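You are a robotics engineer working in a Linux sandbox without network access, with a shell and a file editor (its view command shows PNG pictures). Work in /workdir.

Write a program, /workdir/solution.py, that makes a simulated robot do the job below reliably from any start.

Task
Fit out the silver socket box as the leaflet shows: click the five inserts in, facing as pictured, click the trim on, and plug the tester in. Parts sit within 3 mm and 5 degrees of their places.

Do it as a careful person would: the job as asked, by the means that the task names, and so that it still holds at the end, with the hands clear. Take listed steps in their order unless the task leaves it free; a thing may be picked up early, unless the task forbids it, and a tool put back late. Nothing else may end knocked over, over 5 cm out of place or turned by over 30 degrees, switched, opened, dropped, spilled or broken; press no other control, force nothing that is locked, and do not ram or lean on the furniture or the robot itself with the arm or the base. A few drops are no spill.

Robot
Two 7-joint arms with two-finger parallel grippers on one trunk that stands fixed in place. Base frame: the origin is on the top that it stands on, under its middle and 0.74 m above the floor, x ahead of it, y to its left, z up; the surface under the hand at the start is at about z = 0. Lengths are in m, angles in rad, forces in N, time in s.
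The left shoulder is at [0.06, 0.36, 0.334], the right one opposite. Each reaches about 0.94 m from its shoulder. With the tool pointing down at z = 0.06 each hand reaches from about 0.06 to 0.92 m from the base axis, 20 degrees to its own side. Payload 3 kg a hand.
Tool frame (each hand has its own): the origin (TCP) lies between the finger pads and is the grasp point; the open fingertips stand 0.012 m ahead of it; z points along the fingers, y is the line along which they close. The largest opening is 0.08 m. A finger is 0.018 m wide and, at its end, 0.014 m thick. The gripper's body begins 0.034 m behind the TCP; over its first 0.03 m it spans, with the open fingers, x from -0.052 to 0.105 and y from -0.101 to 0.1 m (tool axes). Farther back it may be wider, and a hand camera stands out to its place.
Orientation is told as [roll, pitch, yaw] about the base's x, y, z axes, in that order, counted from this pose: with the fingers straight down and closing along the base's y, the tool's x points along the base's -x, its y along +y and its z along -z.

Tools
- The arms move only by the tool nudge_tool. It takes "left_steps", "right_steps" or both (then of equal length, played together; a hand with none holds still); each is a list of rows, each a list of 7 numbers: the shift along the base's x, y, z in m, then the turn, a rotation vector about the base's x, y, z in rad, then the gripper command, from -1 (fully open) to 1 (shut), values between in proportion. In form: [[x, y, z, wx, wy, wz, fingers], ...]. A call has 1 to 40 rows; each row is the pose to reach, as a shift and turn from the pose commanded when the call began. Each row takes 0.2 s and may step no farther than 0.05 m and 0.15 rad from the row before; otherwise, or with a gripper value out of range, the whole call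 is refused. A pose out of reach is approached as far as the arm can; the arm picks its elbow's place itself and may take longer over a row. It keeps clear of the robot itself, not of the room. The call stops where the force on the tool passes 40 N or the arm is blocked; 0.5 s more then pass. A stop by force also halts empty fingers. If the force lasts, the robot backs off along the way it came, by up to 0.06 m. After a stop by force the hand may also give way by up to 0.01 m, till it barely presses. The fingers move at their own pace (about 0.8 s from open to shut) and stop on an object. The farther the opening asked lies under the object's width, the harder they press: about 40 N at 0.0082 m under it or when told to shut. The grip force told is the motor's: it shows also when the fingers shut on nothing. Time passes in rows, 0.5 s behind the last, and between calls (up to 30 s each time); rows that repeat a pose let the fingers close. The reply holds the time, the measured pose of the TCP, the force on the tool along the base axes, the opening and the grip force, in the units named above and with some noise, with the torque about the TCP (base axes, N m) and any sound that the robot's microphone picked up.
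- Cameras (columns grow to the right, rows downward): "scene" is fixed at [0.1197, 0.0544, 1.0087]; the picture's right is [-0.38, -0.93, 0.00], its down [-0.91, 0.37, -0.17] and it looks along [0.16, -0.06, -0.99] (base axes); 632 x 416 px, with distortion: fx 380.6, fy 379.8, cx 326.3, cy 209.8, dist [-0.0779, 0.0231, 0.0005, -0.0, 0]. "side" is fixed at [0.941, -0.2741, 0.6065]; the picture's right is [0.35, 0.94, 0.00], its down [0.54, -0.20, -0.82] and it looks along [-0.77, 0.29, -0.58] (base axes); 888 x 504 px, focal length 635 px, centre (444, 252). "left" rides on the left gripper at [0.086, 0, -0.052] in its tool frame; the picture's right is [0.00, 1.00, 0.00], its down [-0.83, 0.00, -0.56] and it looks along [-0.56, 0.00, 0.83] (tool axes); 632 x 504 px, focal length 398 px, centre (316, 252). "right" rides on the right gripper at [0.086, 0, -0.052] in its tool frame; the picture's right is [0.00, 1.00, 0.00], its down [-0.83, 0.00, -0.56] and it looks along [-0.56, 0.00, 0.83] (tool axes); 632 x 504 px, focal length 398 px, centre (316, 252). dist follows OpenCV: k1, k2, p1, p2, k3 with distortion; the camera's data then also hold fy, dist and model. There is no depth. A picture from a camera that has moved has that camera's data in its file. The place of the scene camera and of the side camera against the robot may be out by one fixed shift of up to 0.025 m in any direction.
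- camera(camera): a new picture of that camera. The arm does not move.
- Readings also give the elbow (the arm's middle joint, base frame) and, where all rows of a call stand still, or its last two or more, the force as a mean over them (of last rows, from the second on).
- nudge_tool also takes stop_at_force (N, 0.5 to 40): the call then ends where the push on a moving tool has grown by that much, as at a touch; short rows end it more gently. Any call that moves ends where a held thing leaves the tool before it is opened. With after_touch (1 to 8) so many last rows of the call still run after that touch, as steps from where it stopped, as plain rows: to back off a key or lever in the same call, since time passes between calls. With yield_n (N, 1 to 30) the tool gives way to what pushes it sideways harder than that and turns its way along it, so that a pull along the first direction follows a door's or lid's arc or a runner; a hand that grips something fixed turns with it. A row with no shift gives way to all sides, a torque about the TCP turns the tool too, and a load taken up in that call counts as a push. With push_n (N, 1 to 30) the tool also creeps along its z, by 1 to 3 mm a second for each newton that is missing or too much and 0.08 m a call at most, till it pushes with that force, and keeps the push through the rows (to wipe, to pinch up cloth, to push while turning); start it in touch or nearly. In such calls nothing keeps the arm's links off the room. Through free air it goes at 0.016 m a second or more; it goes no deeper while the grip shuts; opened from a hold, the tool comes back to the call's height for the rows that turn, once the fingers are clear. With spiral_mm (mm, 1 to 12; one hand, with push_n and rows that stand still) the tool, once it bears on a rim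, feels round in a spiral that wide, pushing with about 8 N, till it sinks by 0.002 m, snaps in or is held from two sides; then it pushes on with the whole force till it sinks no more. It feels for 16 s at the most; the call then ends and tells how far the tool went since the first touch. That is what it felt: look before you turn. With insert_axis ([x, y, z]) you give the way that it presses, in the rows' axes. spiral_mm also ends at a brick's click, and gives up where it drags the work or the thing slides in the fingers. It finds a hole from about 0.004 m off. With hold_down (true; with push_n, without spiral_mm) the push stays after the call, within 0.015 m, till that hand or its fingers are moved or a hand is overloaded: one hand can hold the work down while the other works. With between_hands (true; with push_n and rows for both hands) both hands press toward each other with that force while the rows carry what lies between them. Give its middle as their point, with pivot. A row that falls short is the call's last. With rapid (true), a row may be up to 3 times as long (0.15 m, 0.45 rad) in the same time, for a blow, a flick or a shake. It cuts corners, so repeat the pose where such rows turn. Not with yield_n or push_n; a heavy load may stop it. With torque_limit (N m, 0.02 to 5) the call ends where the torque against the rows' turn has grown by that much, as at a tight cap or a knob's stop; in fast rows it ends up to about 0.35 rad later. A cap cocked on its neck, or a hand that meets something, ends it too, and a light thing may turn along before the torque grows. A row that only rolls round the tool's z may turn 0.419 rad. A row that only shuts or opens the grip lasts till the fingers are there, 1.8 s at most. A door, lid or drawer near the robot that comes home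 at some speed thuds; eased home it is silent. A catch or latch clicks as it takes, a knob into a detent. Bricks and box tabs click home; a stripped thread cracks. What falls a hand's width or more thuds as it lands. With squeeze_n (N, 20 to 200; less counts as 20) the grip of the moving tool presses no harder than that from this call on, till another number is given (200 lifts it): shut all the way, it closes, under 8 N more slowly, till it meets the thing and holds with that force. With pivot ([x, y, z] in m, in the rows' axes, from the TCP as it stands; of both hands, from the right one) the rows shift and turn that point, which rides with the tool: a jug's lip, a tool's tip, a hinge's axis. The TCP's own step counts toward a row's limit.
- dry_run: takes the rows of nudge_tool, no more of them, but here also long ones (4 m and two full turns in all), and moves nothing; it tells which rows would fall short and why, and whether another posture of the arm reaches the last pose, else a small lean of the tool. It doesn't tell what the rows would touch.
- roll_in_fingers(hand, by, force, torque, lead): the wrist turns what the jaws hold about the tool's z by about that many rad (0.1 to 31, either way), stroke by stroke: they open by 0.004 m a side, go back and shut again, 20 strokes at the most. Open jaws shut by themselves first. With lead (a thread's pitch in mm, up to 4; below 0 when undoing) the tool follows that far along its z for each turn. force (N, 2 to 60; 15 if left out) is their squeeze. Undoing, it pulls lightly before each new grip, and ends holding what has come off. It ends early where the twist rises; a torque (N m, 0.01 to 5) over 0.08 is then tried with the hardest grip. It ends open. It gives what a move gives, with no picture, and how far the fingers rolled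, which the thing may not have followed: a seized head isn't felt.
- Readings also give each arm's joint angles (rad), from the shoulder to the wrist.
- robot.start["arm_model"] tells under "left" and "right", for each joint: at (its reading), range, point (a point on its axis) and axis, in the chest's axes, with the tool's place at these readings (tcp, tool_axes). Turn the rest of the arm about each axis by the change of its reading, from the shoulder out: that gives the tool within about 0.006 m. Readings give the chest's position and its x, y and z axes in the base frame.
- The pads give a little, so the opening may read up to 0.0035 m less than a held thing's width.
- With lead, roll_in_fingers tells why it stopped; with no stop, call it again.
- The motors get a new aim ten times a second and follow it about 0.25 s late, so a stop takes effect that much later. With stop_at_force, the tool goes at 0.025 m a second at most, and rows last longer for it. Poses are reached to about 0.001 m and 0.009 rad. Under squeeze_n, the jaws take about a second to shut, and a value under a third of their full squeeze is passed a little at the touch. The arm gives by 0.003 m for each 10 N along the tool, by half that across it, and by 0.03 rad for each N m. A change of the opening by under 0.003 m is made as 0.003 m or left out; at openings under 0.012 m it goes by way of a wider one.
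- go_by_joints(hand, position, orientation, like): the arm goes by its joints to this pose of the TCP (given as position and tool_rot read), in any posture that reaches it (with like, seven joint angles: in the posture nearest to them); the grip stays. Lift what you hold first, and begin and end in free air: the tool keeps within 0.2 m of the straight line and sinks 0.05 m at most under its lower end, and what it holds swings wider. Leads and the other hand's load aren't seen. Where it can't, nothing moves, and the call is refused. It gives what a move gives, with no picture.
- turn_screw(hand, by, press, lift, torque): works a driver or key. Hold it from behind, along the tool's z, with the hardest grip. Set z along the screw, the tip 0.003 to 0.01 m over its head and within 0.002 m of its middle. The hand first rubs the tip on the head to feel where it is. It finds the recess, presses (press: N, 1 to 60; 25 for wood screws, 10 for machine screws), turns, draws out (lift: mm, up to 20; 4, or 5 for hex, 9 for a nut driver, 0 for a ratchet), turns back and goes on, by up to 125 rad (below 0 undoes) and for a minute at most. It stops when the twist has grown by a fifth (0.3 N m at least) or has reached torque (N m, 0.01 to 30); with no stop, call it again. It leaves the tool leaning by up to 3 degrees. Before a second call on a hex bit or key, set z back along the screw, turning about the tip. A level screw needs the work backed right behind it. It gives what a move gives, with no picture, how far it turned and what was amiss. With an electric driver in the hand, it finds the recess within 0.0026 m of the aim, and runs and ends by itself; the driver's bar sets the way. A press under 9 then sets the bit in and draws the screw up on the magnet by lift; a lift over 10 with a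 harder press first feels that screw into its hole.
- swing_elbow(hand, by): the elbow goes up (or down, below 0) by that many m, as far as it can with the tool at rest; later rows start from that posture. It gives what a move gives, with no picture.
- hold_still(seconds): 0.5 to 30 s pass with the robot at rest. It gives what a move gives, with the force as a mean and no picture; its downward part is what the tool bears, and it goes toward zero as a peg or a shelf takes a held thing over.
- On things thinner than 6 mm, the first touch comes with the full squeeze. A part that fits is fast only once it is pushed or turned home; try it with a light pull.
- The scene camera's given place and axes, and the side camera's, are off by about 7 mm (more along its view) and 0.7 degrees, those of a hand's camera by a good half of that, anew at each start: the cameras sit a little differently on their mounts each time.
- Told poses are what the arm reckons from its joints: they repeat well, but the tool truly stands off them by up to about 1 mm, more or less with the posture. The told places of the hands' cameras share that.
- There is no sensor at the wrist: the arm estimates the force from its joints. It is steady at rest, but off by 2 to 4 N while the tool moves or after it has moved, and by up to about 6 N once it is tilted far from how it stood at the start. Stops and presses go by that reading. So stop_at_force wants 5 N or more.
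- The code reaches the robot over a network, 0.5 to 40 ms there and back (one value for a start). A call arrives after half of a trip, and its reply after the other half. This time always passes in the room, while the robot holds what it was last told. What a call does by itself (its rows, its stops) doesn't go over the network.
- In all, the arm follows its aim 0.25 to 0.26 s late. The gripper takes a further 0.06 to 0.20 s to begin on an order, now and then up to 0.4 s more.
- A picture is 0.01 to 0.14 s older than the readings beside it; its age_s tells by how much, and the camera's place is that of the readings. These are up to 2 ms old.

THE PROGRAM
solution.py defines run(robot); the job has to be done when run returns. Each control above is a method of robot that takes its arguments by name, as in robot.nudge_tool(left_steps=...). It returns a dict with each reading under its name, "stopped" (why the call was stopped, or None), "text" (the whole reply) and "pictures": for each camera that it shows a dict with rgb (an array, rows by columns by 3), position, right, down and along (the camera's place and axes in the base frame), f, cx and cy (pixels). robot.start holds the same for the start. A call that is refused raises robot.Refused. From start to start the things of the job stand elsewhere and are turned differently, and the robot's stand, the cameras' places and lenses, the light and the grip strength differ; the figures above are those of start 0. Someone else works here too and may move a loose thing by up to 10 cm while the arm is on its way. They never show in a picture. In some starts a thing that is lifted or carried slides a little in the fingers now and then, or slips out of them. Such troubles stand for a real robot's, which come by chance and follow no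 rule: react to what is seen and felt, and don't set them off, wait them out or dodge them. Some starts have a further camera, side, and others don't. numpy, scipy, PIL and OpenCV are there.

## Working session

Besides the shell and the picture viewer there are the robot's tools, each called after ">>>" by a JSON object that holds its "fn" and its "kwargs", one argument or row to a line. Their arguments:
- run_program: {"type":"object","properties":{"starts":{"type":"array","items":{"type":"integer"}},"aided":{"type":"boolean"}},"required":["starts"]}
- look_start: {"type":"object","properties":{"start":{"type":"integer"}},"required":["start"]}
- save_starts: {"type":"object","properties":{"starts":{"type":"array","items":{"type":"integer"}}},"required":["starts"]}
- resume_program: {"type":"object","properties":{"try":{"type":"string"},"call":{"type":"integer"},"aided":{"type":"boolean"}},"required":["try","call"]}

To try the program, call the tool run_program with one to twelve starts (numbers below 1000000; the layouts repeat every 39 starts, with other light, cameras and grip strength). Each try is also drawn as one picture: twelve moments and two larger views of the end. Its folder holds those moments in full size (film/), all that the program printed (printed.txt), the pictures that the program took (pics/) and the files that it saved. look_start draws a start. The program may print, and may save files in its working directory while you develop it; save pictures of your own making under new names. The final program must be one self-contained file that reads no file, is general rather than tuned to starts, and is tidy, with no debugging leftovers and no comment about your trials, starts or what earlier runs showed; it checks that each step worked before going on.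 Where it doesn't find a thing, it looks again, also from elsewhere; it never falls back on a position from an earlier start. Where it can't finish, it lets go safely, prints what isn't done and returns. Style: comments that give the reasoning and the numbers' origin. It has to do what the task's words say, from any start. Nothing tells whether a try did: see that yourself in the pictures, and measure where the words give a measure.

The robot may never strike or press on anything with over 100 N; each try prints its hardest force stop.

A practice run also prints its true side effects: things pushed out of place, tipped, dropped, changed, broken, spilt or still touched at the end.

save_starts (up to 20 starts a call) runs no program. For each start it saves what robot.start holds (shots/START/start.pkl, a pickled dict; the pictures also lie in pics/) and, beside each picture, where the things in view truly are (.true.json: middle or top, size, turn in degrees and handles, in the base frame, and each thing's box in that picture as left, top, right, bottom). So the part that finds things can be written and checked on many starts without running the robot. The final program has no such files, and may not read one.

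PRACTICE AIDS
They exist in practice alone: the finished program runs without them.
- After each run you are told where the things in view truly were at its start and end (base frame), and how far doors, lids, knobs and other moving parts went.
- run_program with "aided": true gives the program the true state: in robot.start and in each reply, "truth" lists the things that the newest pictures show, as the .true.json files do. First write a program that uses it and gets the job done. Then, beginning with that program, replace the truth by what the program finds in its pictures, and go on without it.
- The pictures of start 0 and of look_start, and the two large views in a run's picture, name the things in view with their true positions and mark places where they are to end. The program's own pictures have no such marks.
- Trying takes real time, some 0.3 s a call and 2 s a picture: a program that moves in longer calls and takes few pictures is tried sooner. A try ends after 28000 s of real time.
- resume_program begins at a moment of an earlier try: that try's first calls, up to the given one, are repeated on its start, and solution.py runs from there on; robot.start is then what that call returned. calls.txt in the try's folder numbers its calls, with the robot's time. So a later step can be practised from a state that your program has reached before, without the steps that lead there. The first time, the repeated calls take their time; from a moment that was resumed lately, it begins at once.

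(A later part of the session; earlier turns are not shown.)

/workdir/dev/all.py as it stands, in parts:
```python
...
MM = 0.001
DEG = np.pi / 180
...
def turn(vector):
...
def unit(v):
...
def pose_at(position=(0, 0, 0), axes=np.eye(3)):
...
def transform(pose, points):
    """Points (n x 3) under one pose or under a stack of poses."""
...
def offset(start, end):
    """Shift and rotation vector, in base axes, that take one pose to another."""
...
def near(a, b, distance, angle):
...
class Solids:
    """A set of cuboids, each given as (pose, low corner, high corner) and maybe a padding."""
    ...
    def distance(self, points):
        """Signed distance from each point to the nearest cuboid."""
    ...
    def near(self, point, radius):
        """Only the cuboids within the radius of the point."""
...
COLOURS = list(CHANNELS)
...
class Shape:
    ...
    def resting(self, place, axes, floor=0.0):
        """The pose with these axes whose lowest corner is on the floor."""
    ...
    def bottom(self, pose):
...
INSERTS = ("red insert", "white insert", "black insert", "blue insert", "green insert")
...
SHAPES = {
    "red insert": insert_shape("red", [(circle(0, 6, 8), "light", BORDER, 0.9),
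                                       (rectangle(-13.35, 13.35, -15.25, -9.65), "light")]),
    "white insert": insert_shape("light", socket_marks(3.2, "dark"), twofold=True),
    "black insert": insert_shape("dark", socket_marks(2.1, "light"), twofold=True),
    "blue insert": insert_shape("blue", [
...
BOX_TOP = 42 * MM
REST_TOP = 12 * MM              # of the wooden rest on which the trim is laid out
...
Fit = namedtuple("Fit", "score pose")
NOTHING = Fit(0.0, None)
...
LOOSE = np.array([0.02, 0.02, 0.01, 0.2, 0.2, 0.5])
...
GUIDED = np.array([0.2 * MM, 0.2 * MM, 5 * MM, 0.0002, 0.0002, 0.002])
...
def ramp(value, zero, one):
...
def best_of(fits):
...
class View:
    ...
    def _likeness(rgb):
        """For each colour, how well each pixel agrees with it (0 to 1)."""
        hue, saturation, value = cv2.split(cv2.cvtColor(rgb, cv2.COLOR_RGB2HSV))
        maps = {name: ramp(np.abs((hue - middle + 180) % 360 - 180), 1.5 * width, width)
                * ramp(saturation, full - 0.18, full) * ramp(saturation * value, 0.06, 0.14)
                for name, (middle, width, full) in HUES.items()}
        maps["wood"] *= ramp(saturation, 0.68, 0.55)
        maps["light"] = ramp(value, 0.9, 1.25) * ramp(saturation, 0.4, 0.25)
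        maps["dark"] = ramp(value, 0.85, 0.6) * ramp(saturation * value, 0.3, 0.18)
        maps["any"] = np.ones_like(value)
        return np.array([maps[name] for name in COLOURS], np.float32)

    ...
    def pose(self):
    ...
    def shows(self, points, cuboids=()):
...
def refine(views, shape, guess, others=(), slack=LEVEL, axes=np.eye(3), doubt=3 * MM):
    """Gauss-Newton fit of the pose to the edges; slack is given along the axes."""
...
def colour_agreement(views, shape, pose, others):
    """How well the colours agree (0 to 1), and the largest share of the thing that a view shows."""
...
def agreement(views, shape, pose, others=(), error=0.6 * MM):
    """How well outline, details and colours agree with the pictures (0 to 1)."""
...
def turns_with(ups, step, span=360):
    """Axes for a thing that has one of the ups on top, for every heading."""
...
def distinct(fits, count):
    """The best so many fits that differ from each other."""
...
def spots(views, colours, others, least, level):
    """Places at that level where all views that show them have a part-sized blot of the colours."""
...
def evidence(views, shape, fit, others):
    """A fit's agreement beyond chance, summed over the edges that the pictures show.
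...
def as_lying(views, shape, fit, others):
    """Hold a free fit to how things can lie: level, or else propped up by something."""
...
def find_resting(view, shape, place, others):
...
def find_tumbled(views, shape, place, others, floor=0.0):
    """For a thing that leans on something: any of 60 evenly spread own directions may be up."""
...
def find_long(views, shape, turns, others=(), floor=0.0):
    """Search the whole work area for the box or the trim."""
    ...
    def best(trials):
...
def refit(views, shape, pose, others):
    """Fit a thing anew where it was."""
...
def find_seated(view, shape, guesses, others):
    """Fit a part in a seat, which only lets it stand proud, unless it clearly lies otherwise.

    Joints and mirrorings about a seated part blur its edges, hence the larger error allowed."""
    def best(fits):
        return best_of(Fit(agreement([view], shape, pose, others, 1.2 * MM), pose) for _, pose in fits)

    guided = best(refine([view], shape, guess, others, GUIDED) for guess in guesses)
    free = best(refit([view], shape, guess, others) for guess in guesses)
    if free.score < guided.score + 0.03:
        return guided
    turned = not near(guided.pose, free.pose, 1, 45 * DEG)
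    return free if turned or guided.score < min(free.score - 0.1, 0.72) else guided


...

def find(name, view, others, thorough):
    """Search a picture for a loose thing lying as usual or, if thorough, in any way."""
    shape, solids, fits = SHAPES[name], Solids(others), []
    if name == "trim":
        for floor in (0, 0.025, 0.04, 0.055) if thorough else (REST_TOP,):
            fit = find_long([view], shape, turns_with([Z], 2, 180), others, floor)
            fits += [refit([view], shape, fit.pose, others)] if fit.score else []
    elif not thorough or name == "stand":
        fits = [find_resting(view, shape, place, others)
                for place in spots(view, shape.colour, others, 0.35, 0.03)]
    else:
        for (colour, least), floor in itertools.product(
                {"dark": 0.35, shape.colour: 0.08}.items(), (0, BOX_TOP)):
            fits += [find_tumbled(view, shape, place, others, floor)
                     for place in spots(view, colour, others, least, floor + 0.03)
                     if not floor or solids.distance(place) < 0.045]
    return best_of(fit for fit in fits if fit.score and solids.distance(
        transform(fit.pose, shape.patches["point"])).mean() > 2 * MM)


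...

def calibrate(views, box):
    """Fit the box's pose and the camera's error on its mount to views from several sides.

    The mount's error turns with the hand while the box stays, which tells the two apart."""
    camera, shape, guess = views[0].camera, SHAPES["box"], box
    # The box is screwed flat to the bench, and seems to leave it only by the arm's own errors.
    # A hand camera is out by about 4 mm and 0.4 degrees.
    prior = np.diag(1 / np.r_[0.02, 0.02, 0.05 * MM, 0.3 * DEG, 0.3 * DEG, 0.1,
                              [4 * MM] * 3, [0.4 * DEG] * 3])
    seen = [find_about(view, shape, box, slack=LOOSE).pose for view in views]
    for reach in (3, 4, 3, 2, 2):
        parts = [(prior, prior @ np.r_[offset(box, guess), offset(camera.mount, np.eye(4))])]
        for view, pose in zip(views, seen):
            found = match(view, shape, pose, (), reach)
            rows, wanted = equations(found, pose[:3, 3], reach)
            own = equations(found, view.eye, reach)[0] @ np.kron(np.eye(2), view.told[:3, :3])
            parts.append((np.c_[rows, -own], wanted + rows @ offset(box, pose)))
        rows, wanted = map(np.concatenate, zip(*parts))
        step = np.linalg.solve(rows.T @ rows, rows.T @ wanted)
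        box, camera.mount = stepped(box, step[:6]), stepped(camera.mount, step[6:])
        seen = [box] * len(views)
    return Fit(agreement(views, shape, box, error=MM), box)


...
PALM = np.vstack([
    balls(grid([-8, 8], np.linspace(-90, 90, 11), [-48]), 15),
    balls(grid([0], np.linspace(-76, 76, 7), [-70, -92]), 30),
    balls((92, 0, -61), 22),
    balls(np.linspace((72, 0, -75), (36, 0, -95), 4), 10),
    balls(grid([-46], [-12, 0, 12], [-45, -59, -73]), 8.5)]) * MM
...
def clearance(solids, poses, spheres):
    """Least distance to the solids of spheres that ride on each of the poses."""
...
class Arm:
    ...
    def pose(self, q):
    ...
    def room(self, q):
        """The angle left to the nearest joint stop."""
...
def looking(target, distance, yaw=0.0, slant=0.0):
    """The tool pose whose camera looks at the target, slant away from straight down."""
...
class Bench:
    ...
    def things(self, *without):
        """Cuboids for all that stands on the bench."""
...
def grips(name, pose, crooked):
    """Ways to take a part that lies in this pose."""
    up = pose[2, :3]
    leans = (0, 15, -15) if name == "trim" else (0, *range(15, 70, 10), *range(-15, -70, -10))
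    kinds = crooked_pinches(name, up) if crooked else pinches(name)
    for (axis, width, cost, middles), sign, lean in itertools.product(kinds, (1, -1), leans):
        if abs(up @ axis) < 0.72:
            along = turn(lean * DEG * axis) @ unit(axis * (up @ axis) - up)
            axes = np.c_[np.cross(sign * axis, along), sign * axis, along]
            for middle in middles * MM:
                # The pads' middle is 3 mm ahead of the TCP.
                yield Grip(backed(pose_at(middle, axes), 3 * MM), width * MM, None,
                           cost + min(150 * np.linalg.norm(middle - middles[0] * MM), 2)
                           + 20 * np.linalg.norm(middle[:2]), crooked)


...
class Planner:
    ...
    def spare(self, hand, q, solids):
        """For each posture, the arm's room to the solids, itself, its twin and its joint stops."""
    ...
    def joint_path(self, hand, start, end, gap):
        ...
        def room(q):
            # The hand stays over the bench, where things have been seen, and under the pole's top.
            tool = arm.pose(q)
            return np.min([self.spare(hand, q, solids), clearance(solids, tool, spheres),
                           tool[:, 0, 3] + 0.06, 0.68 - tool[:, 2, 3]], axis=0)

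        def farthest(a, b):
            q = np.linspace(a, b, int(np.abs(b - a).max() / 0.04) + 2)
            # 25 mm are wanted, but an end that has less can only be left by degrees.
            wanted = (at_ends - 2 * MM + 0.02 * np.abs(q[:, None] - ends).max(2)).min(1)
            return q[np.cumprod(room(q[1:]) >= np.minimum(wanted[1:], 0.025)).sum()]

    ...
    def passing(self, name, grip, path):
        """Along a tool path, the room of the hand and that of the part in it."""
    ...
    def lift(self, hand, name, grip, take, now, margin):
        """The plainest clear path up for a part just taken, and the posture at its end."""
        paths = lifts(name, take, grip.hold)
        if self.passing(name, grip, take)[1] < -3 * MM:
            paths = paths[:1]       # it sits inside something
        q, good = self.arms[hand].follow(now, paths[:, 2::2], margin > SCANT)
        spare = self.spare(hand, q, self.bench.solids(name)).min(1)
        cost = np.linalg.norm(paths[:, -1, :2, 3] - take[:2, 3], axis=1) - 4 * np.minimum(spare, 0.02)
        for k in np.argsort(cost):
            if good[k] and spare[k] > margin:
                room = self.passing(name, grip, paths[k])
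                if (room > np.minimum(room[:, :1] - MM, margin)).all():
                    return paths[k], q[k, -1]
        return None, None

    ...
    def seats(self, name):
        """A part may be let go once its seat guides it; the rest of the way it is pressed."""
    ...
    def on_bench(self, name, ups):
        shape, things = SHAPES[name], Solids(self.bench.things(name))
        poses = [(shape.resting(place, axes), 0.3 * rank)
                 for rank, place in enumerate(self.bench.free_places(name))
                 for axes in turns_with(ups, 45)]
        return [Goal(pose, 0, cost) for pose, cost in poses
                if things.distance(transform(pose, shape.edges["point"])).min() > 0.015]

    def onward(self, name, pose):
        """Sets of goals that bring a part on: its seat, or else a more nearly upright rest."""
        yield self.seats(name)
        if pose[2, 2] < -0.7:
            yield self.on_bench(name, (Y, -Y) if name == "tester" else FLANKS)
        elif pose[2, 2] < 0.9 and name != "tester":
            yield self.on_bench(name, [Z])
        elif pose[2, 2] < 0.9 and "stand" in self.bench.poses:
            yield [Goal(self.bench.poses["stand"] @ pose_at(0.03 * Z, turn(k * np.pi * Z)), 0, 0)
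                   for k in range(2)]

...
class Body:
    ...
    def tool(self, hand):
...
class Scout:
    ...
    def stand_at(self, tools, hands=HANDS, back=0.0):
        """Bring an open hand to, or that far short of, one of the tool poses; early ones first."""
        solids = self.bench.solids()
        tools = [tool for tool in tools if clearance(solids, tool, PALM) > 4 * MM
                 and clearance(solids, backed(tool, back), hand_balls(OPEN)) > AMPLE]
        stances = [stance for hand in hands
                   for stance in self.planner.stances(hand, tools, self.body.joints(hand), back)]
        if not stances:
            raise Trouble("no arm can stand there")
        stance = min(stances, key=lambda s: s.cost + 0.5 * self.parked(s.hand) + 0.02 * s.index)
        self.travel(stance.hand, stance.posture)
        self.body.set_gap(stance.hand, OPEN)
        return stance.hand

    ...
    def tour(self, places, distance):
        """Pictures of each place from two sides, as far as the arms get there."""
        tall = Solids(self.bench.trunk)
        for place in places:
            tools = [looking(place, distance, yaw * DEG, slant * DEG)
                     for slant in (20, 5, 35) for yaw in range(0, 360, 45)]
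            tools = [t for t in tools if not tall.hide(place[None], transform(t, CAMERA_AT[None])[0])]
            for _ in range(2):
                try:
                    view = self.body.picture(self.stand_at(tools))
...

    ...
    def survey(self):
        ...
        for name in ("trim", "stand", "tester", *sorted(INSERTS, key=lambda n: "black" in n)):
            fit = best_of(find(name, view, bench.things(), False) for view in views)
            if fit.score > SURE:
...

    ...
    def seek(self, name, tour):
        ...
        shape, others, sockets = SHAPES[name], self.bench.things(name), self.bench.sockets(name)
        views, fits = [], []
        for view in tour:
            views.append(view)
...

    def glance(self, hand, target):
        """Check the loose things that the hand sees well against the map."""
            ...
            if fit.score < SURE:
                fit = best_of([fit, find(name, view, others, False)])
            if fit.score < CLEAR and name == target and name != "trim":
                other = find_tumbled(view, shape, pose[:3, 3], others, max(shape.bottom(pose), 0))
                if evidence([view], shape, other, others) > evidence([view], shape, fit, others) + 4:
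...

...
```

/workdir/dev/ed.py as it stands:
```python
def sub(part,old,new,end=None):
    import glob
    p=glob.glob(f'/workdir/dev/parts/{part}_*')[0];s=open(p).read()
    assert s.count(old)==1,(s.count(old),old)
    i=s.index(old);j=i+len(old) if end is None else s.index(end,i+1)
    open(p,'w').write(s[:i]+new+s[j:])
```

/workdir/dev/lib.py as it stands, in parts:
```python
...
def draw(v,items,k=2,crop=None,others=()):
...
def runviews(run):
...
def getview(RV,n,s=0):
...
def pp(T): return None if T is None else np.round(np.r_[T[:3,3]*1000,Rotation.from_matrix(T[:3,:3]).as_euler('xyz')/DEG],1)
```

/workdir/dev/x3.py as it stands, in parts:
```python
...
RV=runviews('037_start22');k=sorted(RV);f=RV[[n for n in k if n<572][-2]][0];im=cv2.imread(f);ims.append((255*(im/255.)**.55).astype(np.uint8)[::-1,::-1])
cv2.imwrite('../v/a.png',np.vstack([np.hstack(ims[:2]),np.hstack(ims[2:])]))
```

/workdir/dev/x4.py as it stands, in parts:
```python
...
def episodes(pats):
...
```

View /workdir/v/a.png

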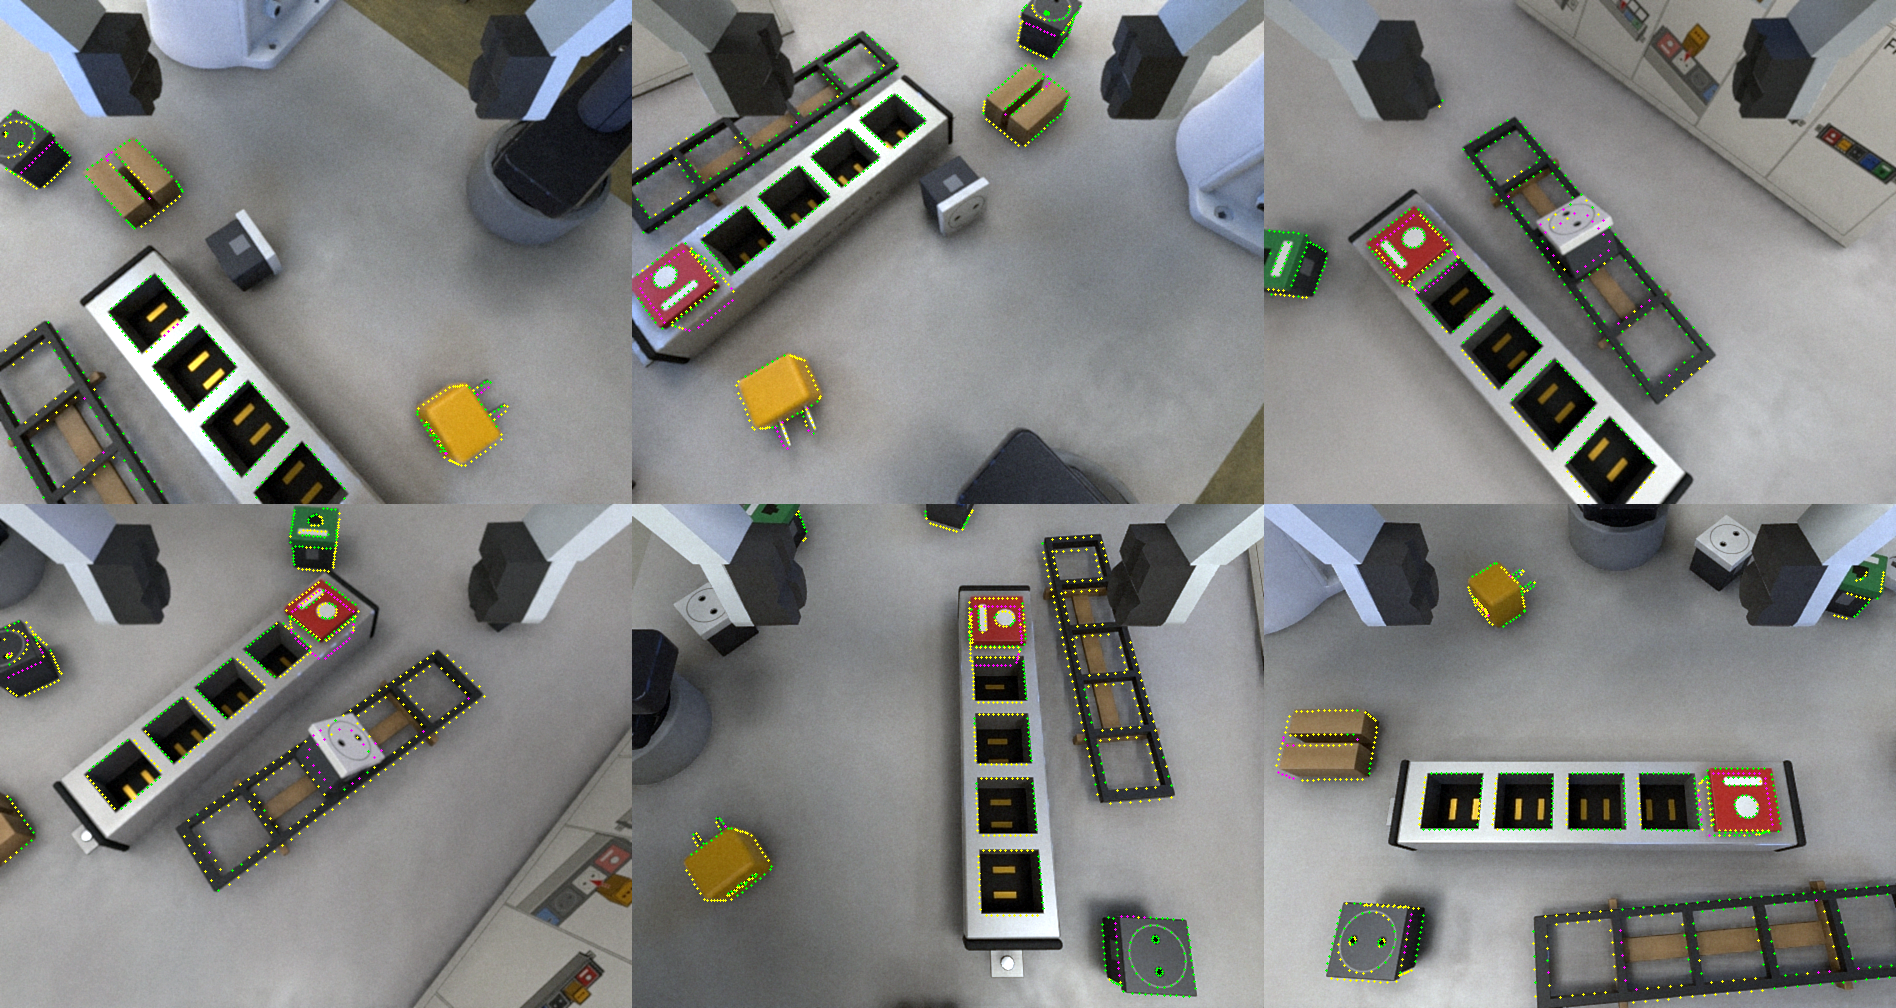

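```bash
cd /workdir/dev; cat > e.py <<'E'
from ed import sub
sub('c','def find(name, view, others, thorough):','''def find(name, view, others):
    """Search a picture for a loose thing that lies as it was laid out."""
    shape, solids = SHAPES[name], Solids(others)
    if name == "trim":
        fit = find_long([view], shape, turns_with([Z], 2, 180), others, REST_TOP)
        fits = [refit([view], shape, fit.pose, others)] if fit.score else []
    else:
        fits = [find_resting(view, shape, place, others)
                for place in spots([view], [shape.colour], others, 0.35, 0.03)]
    return best_of(fit for fit in fits if fit.score and solids.distance(
        transform(fit.pose, shape.patches["point"])).mean() > 2 * MM)


def witnesses(views, place, others):
    """The nearest three of the views that show the place."""
    return sorted((view for view in views if view.shows(place[None], others)[0]),
                  key=lambda view: np.linalg.norm(place - view.eye))[:3]


def find_fallen(name, views, others):
    """Poses in which a thing that fell might lie, each rated by its evidence."""
    shape, fits, tried = SHAPES[name], [], []
    if name == "trim":
        turns = turns_with([Z], 2, 180) + turns_with([unit(Z + 0.8 * Y)], 3)
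        fits = [refit([view], shape, fit.pose, others) for view in views for floor in (0, 0.025, 0.05)
                if (fit := find_long([view], shape, turns, others, floor)).score]
    else:
        mixes = [shape.colour], ["dark"], [shape.colour, "dark"]
        for floor, colours in itertools.product((0, BOX_TOP), mixes if name in INSERTS else mixes[:1]):
            for place in spots(views, colours, others, 0.15, floor + 0.025):
                if ((not floor or Solids(others).distance(place) < 0.045)
                        and all(np.linalg.norm(place - other) > 0.02 for other in tried)):
                    tried.append(place)
                    fits.append(find_tumbled(witnesses(views, place, others), shape, place, others, floor))
    return [Fit(evidence(witnesses(views, fit.pose[:3, 3], ()), shape, fit, others), fit.pose)
            for fit in fits if fit.score]


def confirm(views, shape, pose, others):
    """Fit a doubtful find to views from several sides; gives its pose if they bear it out."""
    views = witnesses(views, pose[:3, 3], ())
    fits = [refit(views, shape, refit([view], shape, pose, others).pose, others) for view in views]
    if len(shape.ups) > 1:
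        fits.append(find_tumbled(views, shape, pose[:3, 3], others, max(shape.bottom(pose), 0)))
    fit = max(fits, key=lambda f: evidence(views, shape, f, others), default=NOTHING)
    # Clutter gathers up to 20 in evidence, the thing itself about that much from each view.
    return fit.pose if fit.score > 0.48 and evidence(views, shape, fit, others) > 30 else None


''','def calibrate')
sub('g','''        views, fits = [], []
        for view in tour:''','''        views = []
        for view in tour:
            views.append(view)
            fit = best_of([find(name, view, others), find_seated(view, shape, sockets, others)])
            if fit.score > 0.7:
                return fit.pose
        for _, guess in distinct([fit for fit in find_fallen(name, views, others) if fit.score > 8], 3):
            close = list(self.tour([guess[:3, 3]], 0.3 if name == "trim" else 0.19))
            if (pose := confirm(close + views, shape, guess, others)) is not None:
                return pose
        return None

''','    def glance')
sub('g','find(name, view, bench.things(), False)','find(name, view, bench.things())')
sub('g','fit = best_of([fit, find(name, view, others, False)])','fit = best_of([fit, find(name, view, others)])')
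sub('g','other = find_tumbled(view, shape','other = find_tumbled([view], shape')
sub('g','''            tools = [looking(place, distance, yaw * DEG, slant * DEG)
                     for slant in (20, 5, 35) for yaw in range(0, 360, 45)]''','''            tools = [looking(place, distance + more, yaw * DEG, slant * DEG) for more in (0, 0.07)
                     for slant in (20, 5, 35) for yaw in range(0, 360, 45)]''')
sub('g','''        tools = [tool for tool in tools if clearance(solids, tool, PALM) > 4 * MM
''','''        tools = [tool for tool in tools if tool[0, 3] > 0 and clearance(solids, tool, PALM) > 4 * MM
''')
sub('e','''            return np.min([self.spare(hand, q, solids), clearance(solids, tool, spheres),
                           tool[:, 0, 3] + 0.06, 0.68 - tool[:, 2, 3]], axis=0)''','''            return np.c_[self.spare(hand, q, solids), clearance(solids, tool, spheres),
                         tool[:, 0, 3] + 0.06, 0.68 - tool[:, 2, 3]]''')
sub('e','''            wanted = (at_ends - 2 * MM + 0.02 * np.abs(q[:, None] - ends).max(2)).min(1)
            return q[np.cumprod(room(q[1:]) >= np.minimum(wanted[1:], 0.025)).sum()]''','''            wanted = (at_ends - 2 * MM + 0.02 * np.abs(q[1:, None] - ends).max(2)[..., None]).min(1)
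            return q[np.cumprod((room(q[1:]) >= np.minimum(wanted, 0.025)).all(1)).sum()]''')
sub('e','''        if self.passing(name, grip, take)[1] < -3 * MM:
            paths = paths[:1]       # it sits inside something
''','''        sunk = self.passing(name, grip, take)[1] < -3 * MM
        if sunk:
            paths = paths[:1]       # it sits in a seat, which guides it
''')
sub('e','''                room = self.passing(name, grip, paths[k])
                if (room > np''','''                room = self.passing(name, grip, paths[k])[:2 - sunk]
                if (room > np''')
sub('e','''    up = pose[2, :3]
    leans = (0, 15, -15) if name == "trim" else (0, *range(15, 70, 10), *range(-15, -70, -10))
''','''    up, leans = pose[2, :3], (0, *range(15, 70, 10), *range(-15, -70, -10))
    if name == "trim":
        up, leans = Z, (0, 15, -15)     # at more, the hand comes too near its ends
''')
sub('e','''        poses = [(shape.resting(place, axes), 0.3 * rank)
''','''        floor = 2.5 * MM * (name == "trim")     # slanting fingertips may reach below it
        poses = [(shape.resting(place, axes, floor), 0.3 * rank)
''')
sub('e','''        yield self.seats(name)
        if pose[2, 2] < -0.7:''','''        if pose[2, 2] >= 0.9 or name not in INSERTS:    # an insert's face has to be seen first
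            yield self.seats(name)
        if pose[2, 2] < -0.7:''')
sub('c','''    turned = not near(guided.pose, free.pose, 1, 45 * DEG)
    return free if turned or guided.score < min(free.score - 0.1, 0.72) else guided
''','''    quarters = np.round(offset(guided.pose, free.pose)[5] / (90 * DEG))
    if quarters:
        turned = pose_at(axes=turn(quarters * 90 * DEG * Z))
        guided = best(refine([view], shape, guess @ turned, others, GUIDED) for guess in guesses)
    return free if guided.score < min(free.score - 0.1, 0.72) else guided
''')
sub('c','maps["light"] = ramp(value, 0.9, 1.25)','maps["light"] = ramp(value, 0.6, 1.25)')
E
python e.py; sed -i "s/^_wrap(None,'find',.*/_wrap(None,'find',lambda r,n,v,o:f'{n} {r.score:.2f} {_p(r.pose)}')\n_wrap(None,'find_fallen',lambda r,n,v,o:f'{n} {len(v)} '+' | '.join(f'{f.score:.0f} {_p(f.pose)}' for f in distinct(r,3)))/; s/^_wrap(None,'confirm'.*/_wrap(None,'confirm',lambda r,v,sh,p,o:f'{_nm(sh)} {len(v)} {_p(r)}')/" debug.py; cat reg.py all2.sh; grep -n 'find(' *.py | grep -v '^all.py\|^e.py' | cut -c1-80
```

```text
from lib import *
import os
D={}
for d in sorted(glob.glob('../runs/*/views.pkl')):
    d=d.split('/')[2]
    if int(d[:3])>=19 and 'find black insert' in open(f'../runs/{d}/log.txt').read(): D[int(d.split('start')[1])]=d
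for s in map(int,sys.argv[1:]):
    if s not in D: continue
    RV=runviews(D[s]);ks=sorted(RV);T=truth(s)
    late={RV[k][1][1]:RV[k][1][4] for k in ks};V=[getview(RV,k,s) for k in ks[:4]]
    for v in V: v.camera.mount=late[v.hand]
    b=getview(RV,ks[-1],s).bench;b.poses={'box':b.poses['box']};b.rest=None;w=''
    for name in ("trim", "stand", "tester", *sorted(INSERTS, key=lambda n: "black" in n)):
        fits=[find(name, view, b.things(), False) for view in V];fit=best_of(fits);t=tpose(T,name)
        if fit.score>SURE: b.poses[name]=fit.pose
        bad=lambda f:t is not None and f.pose is not None and np.abs(err(name,f.pose,t)).max()>6
        w+=f' {name[:4]} {fit.score:.2f}'+('!!'+str(err(name,fit.pose,t)) if bad(fit) else '')+''.join(f'?{f.score:.2f}' for f in fits if f.score>.5 and bad(f))
    print(s,w,flush=True)
#!/bin/sh
cd /workdir/dev; export OMP_NUM_THREADS=1 OPENBLAS_NUM_THREADS=1
python ${1:-t2.py} $(seq 0 2 ${2:-27}) > o1.txt 2>&1 &
python ${1:-t2.py} $(seq 1 2 ${2:-27}) > o2.txt 2>&1; wait; cat o1.txt o2.txt | sort -n
reg.py:14:        fits=[find(name, view, b.things(), False) for view in V];fit=b
```

```bash
cd /workdir/dev; sed -i 's/b.things(), False)/b.things())/' reg.py; ./all2.sh reg.py; cat > x5.py <<'E'
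from x4 import *
import time
np.set_printoptions(precision=1,suppress=True,linewidth=200)
FIX={('037_start22',50):(.17,.262,.019,-136,180),('037_start23',49):(.127,-.039,.019,6,180),('037_start40',48):(.15,.115,.019,-56,180),('037_start44',59):(.1467,.2685,.019,-150,180),('037_start22',251):(.165,.202,.019,0,180)}
E=[e for e in episodes(sys.argv[3:]) if len(e[2])==2 or e[1]=='trim']
k,m=int(sys.argv[1]),int(sys.argv[2])
for run,name,vs,t in E[k::m]:
    t=FIX.get((run,vs[0]),t);RV=runviews(run);V=[getview(RV,n) for n in vs];others=V[0].bench.things(name);shape=SHAPES[name];t0=time.time()
    F=find_fallen(name,V,others);w=''
    for f in distinct(F,3):
        p=confirm(V,shape,f.pose,others)
        w+=' | %.0f e%.0f %s'%(f.score,np.linalg.norm(f.pose[:3,3]-t[:3])*1000,'-' if p is None else 'OK e%.0f'%(np.linalg.norm(p[:3,3]-t[:3])*1000))
    print(run,name,vs,t[4],len(F),'%.0fs'%(time.time()-t0),w,flush=True)
E
(OMP_NUM_THREADS=1 python x5.py 0 2 '03[5-7]*' > o1.txt 2>&1 & OMP_NUM_THREADS=1 python x5.py 1 2 '03[5-7]*' > o2.txt 2>&1; wait); cat o1.txt o2.txt
```

```text
0  trim 0.97 stan 0.92 test 0.90 red  0.93 whit 0.84 blue 0.92 gree 0.93 blac 0.83
1  trim 0.97 stan 0.89 test 0.83 red  0.94 whit 0.91 blue 0.87 gree 0.92 blac 0.87
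2  trim 0.97 stan 0.91 test 0.85 red  0.96 whit 0.85 blue 0.81 gree 0.94 blac 0.84
3  trim 0.96 stan 0.83 test 0.88 red  0.95 whit 0.93 blue 0.86 gree 0.94 blac 0.91
4  trim 0.97 stan 0.80 test 0.83 red  0.92 whit 0.81 blue 0.88 gree 0.89 blac 0.91
5  trim 0.97 stan 0.82 test 0.82 red  0.96 whit 0.80 blue 0.88 gree 0.86 blac 0.86
6  trim 0.98 stan 0.84 test 0.81 red  0.96 whit 0.85 blue 0.91 gree 0.91 blac 0.89
7  trim 0.98 stan 0.88 test 0.88 red  0.95 whit 0.84 blue 0.86 gree 0.92 blac 0.87
8  trim 0.98 stan 0.87 test 0.87 red  0.96 whit 0.76 blue 0.90 gree 0.88 blac 0.85?0.51
9  trim 0.97 stan 0.85 test 0.76 red  0.91 whit 0.84 blue 0.91 gree 0.91 blac 0.87
10  trim 0.96 stan 0.81 test 0.93 red  0.95 whit 0.89 blue 0.93 gree 0.89 blac 0.92
11  trim 0.96 stan 0.73 test 0.76!![  3.3  -3.3  -4.5 -13.   -0.6  -0.4]?0.62?0.76?0.58 red  0.95 whit 0.87 blue 0.88 gree 0.88 blac 0.83
12  trim 0.97 stan 0.89 test 0.80 red  0.96 whit 0.89 blue 0.83 gree 0.93 blac 0.87
13  trim 0.97 stan 0.85 test 0.79 red  0.92 whit 0.81 blue 0.93 gree 0.91 blac 0.92
14  trim 0.95 stan 0.84 test 0.86 red  0.96 whit 0.90 blue 0.90 gree 0.94 blac 0.88
15  trim 0.96 stan 0.83 test 0.80 red  0.92 whit 0.85 blue 0.90 gree 0.90 blac 0.92
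16  trim 0.97 stan 0.89 test 0.87 red  0.96 whit 0.92 blue 0.90 gree 0.94 blac 0.90
17  trim 0.98 stan 0.89 test 0.84 red  0.95 whit 0.74 blue 0.91 gree 0.96 blac 0.88
18  trim 0.95 stan 0.89 test 0.91 red  0.93 whit 0.84 blue 0.89 gree 0.94 blac 0.83
19  trim 0.96?0.81 stan 0.88 test 0.82 red  0.90 whit 0.91 blue 0.90 gree 0.93 blac 0.95
20  trim 0.97 stan 0.87 test 0.83 red  0.93 whit 0.87 blue 0.86 gree 0.95 blac 0.72
21  trim 0.96 stan 0.81 test 0.75 red  0.94 whit 0.83 blue 0.84 gree 0.93 blac 0.88
22  trim 0.97 stan 0.91 test 0.83 red  0.97 whit 0.86 blue 0.88 gree 0.94 blac 0.84
23  trim 0.98 stan 0.86 test 0.85 red  0.89 whit 0.91 blue 0.89 gree 0.95 blac 0.84
24  trim 0.96 stan 0.91 test 0.84 red  0.93 whit 0.83 blue 0.91 gree 0.93 blac 0.86
25  trim 0.96 stan 0.78 test 0.83 red  0.94 whit 0.82 blue 0.88 gree 0.80 blac 0.85
26  trim 0.95 stan 0.85 test 0.85 red  0.92 whit 0.84 blue 0.85 gree 0.95 blac 0.87
27  trim 0.94 stan 0.69 test 0.48!![  4.1   3.9 -16.8  49.6 -32.   -3.2] red  0.93 whit 0.89 blue 0.83 gree 0.95 blac 0.90
Still running in the background as job /tmp/bash_jobs.1000/fc3d20c23b4f (pid 10046).
```

```bash
cd /workdir/dev; cat o1.txt o2.txt
```

```text
035_start12 trim [216] 0 3 9s  | 106 e0 OK e0 | 70 e1 OK e2 | 33 e32 OK e25
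036_start6 white insert [73, 75] 86 9 33s  | 80 e2 OK e2 | 11 e237 - | 9 e271 -
037_start22 red insert [166, 168] 86 4 25s  | 107 e1 OK e1 | 17 e270 - | -9 e185 -
037_start22 white insert [296, 298] 86 10 45s  | 110 e1 OK e1 | 22 e218 - | 13 e219 -
037_start22 green insert [492, 495] 86 7 35s  | 56 e1 OK e1 | 56 e1 OK e1 | 12 e151 -
037_start23 red insert [49, 51] 180 4 26s  | 50 e1 OK e1 | 3 e222 - | -0 e207 -
037_start23 black insert [272, 274] 161 6 29s  | 38 e2 OK e2 | 15 e38 - | 11 e175 -
037_start23 green insert [524, 526] 81 6 39s  | 92 e2 OK e2 | 10 e106 - | 5 e48 -
037_start24 black insert [131, 133] 137 5 26s  | 16 e471 - | 15 e97 - | 15 e12 -
037_start26 white insert [135, 137] 86 11 46s  | 80 e1 OK e1 | 8 e199 - | -3 e127 -
037_start40 white insert [152, 154] 32 10 36s  | 91 e3 OK e3 | 12 e105 - | 6 e301 -
037_start40 green insert [295, 297] 86 5 25s  | 37 e2 OK e2 | 6 e198 - | -0 e213 -
037_start47 white insert [101, 103] 0 7 29s  | 89 e2 OK e2 | 23 e330 - | -0 e498 -
037_start47 green insert [279, 281] 180 4 24s  | 67 e0 OK e0 | 10 e262 - | 5 e127 -
037_start50 white insert [92, 94] 37 9 35s  | 106 e1 OK e1 | 53 e161 - | 10 e211 -
037_start50 green insert [267, 269] 180 5 31s  | 61 e2 OK e2 | 11 e308 - | 1 e199 -
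036_start0 white insert [75, 77] 86 11 44s  | 16 e178 - | 11 e62 - | 8 e222 -
037_start22 red insert [50, 52] 180 4 30s  | 63 e1 OK e1 | 2 e247 - | -1 e288 -
037_start22 white insert [251, 253] 180 12 50s  | 60 e1 OK e1 | 19 e8 OK e1 | 12 e242 -
037_start22 black insert [359, 361] 86 4 25s  | 65 e1 OK e1 | 16 e158 - | 7 e255 -
037_start22 trim [583] 167 3 8s  | 115 e1 OK e1 | 11 e67 -
037_start23 white insert [173, 175] 180 10 40s  | 72 e1 OK e1 | 17 e255 - | 8 e145 -
037_start23 blue insert [415, 417] 148 4 26s  | 58 e2 OK e2 | 15 e91 - | 10 e95 -
037_start24 red insert [48, 50] 44 8 37s  | 112 e1 OK e1 | 3 e312 - | 1 e326 -
037_start26 red insert [47, 49] 180 5 24s  | 71 e1 OK e1 | 11 e178 - | 9 e192 -
037_start40 red insert [48, 50] 180 4 24s  | 60 e1 OK e1 | 13 e265 - | 2 e134 -
037_start40 blue insert [243, 245] 0 7 36s  | 77 e2 OK e2 | 25 e157 - | 14 e214 -
037_start44 red insert [59, 61] 180 5 23s  | 68 e0 OK e0 | 11 e344 - | 5 e269 -
037_start47 black insert [157, 159] 86 4 26s  | 65 e1 OK e1 | -4 e277 - | -8 e459 -
037_start47 trim [365] 167 3 9s  | 104 e1 OK e1 | -53 e78 -
037_start50 blue insert [192, 194] 143 6 37s  | 54 e1 OK e1 | 11 e82 - | 7 e41 OK e1
037_start50 trim [358] 13 3 8s  | 84 e1 OK e1 | 15 e96 - | 13 e11 -
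```

```bash
cd /workdir/dev; cat > x6.py <<'E'
from lib import *
np.set_printoptions(precision=1,suppress=True,linewidth=200)
def P(*a): return pose_at(np.array(a[:3])*MM,Rotation.from_euler('xyz',np.array(a[3:])*DEG).as_matrix())
RV=runviews('036_start0');V=[getview(RV,n) for n in (75,77)];name='white insert';others=V[0].bench.things(name);shape=SHAPES[name]
T=P(220,-122.6,21.7,85.8,0,-99.7)
print([agreement([v],shape,T,others) for v in V],[colour_agreement([v],shape,T,others) for v in V],V[0].camera.grey)
for c in (['light'],['dark'],['light','dark']): print(c,np.array(spots(V,c,others,.15,.025))*1000)
f=find_tumbled(V,shape,T[:3,3],others);print(f.score,pp(f.pose),evidence(V,shape,f,others))
ims=[np.hstack([cv2.cvtColor((v.likeness[COLOURS.index(c)]*255).astype(np.uint8),cv2.COLOR_GRAY2BGR)[::-1,::-1] for c in ('light','dark')]+[draw(v,[(name,T)],k=1)]) for v in V]
cv2.imwrite('../v/a.png',np.vstack(ims))
RV=runviews('037_start24');V=[getview(RV,n) for n in sorted(RV) if n>130];name='black insert';others=V[0].bench.things(name);shape=SHAPES[name]
t=np.array([.391,-.239,.036]);W=witnesses(V,t,others);print([np.linalg.norm(v.eye-t)*100 for v in W])
for fl in (0,.008):
  f=find_tumbled(W,shape,t,others,fl);print(f.score,pp(f.pose),evidence(W,shape,f,others),np.arccos(f.pose[2,2])/DEG)
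  f=find_tumbled(V[:2],shape,t,others,fl);print(f.score,pp(f.pose),evidence(V[:2],shape,f,others),np.arccos(f.pose[2,2])/DEG)
E
python x6.py
```

```text
[np.float64(0.8537115547029336), np.float64(0.5961656585013645)] [(np.float64(0.8932609855289174), np.float64(1.0)), (np.float64(0.6756037518955805), np.float64(1.0))] [92. 84. 71.]
['light'] [[ 256. -356.   25.]
 [ 444.    0.   25.]
 [ 232. -292.   25.]]
['dark'] [[ 252. -116.   25.]
 [  48.   44.   25.]
 [ 284. -296.   25.]]
['light', 'dark'] [[ 256. -356.   25.]
 [ 232. -292.   25.]
 [ 252. -116.   25.]]
0.7048683847852885 [ 220.2 -122.6   21.7  -85.9    0.    80.3] 81.78341372662827
[np.float64(17.32840538727168), np.float64(18.32254915080353), np.float64(18.532496892221474)]
0.3900105403934657 [ 382.8 -248.7   30.3  166.5   -4.   -87.1] 18.902213482627804 165.93247064624347
0.34097712327349505 [ 394.  -248.1   23.7  162.1  -36.9   16.5] 6.064614244477269 139.50543064558752
0.3881412683022042 [ 382.9 -248.6   30.3  176.    -5.2  -87.6] 18.597807611765088 173.4153502272945
0.3487750101125871 [ 396.6 -227.9   19.   180.    -0.   -87.4] 5.804226203397866 179.9855984731864
```

View /workdir/v/a.png

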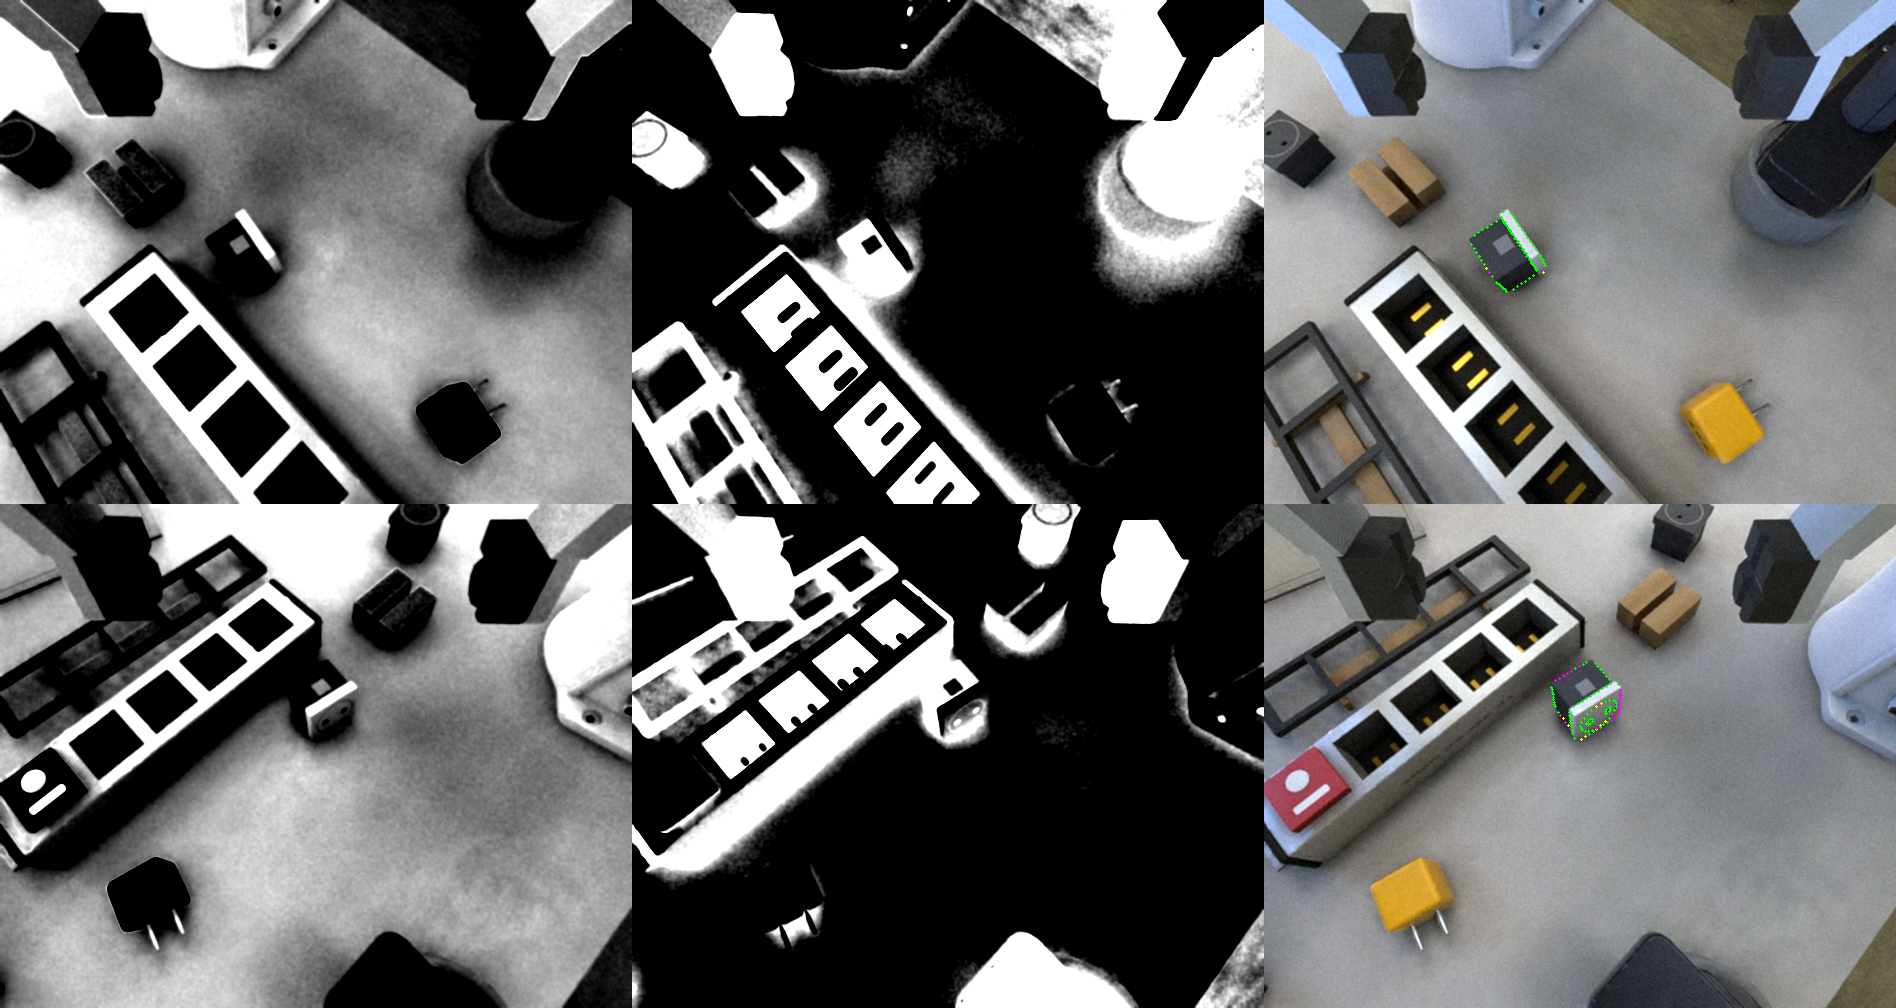

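```bash
cd /workdir/dev; cat > e.py <<'E'
from ed import sub
sub('c','''    plan = np.nan_to_num(np.fmin.reduce(plans))
    plan = cv2.blur(plan, (9, 9)) - 0.6 * cv2.blur(plan, (25, 25))
''','''    plan = np.fmin.reduce(plans)
    plan = cv2.blur(np.nan_to_num(plan), (9, 9)) - 0.6 * cv2.blur(np.nan_to_num(plan, nan=0.5), (25, 25))
''')
sub('c','place, 0.027, 1.8 * MM','place, 0.036, 1.8 * MM')
sub('c','spots(views, colours, others, 0.15,','spots(views, colours, others, 0.1,')
E
python e.py; cat > x7.py <<'E'
from lib import *
np.set_printoptions(precision=1,suppress=True,linewidth=200)
RV=runviews('036_start0');V=[getview(RV,n) for n in (75,77)];name='white insert';others=V[0].bench.things(name);shape=SHAPES[name]
for c in (['light'],['dark'],['light','dark']): print(c,np.array(spots(V,c,others,.1,.025))*1000)
RV=runviews('037_start24');V=[getview(RV,n) for n in sorted(RV) if n>130];name='black insert';others=V[0].bench.things(name);shape=SHAPES[name]
t=np.array([.391,-.239,.036]);W=witnesses(V,t,others);print([v.eye*100 for v in W])
fs=[refine(W,shape,pose_at(t,turn((45+90*k)*DEG*Z)@turn(137*DEG*X)),others,LOOSE) for k in range(4)]
for f in fs: print(f.score,pp(f.pose),evidence(W,shape,f,others))
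f=best_of(fs);print([agreement([v],shape,f.pose,others) for v in V[:2]+W],as_lying(W,shape,f,others).score)
cv2.imwrite('../v/a.png',np.hstack([draw(v,[(name,f.pose)],k=2,crop=360,others=others) for v in V[:2]+W]))
E
python x7.py
```

```text
['light'] [[ 444.   20.   25.]
 [ 256. -356.   25.]
 [ 232. -292.   25.]]
['dark'] [[ 252. -116.   25.]
 [  48.   44.   25.]
 [ 408.   20.   25.]]
['light', 'dark'] [[ 256. -356.   25.]
 [  48.   44.   25.]
 [ 252. -116.   25.]]
[array([ 37.4, -28.5,  20.2]), array([ 32.7, -24.3,  20.8]), array([ 39. , -30.9,  20.8])]
0.21344931207329434 [ 390.9 -239.5   37.3  135.7   -0.5   45.8] -18.608397904241713
0.38420468977015215 [ 390.9 -239.5   36.2  136.6   -2.1  137.1] 18.019803610812563
0.19633837735809584 [ 391.3 -239.2   36.3  132.6    2.5 -134.1] -22.287248868009392
0.3102213686752801 [ 390.7 -239.1   36.7  136.3   -0.5  -42.9] 2.2180370025357856
[np.float64(0.4207343502712079), np.float64(0.33551836059653833), np.float64(0.39570973183629954), np.float64(0.35033567203025595), np.float64(0.3853587503596988)] 0.38420468977015215
```

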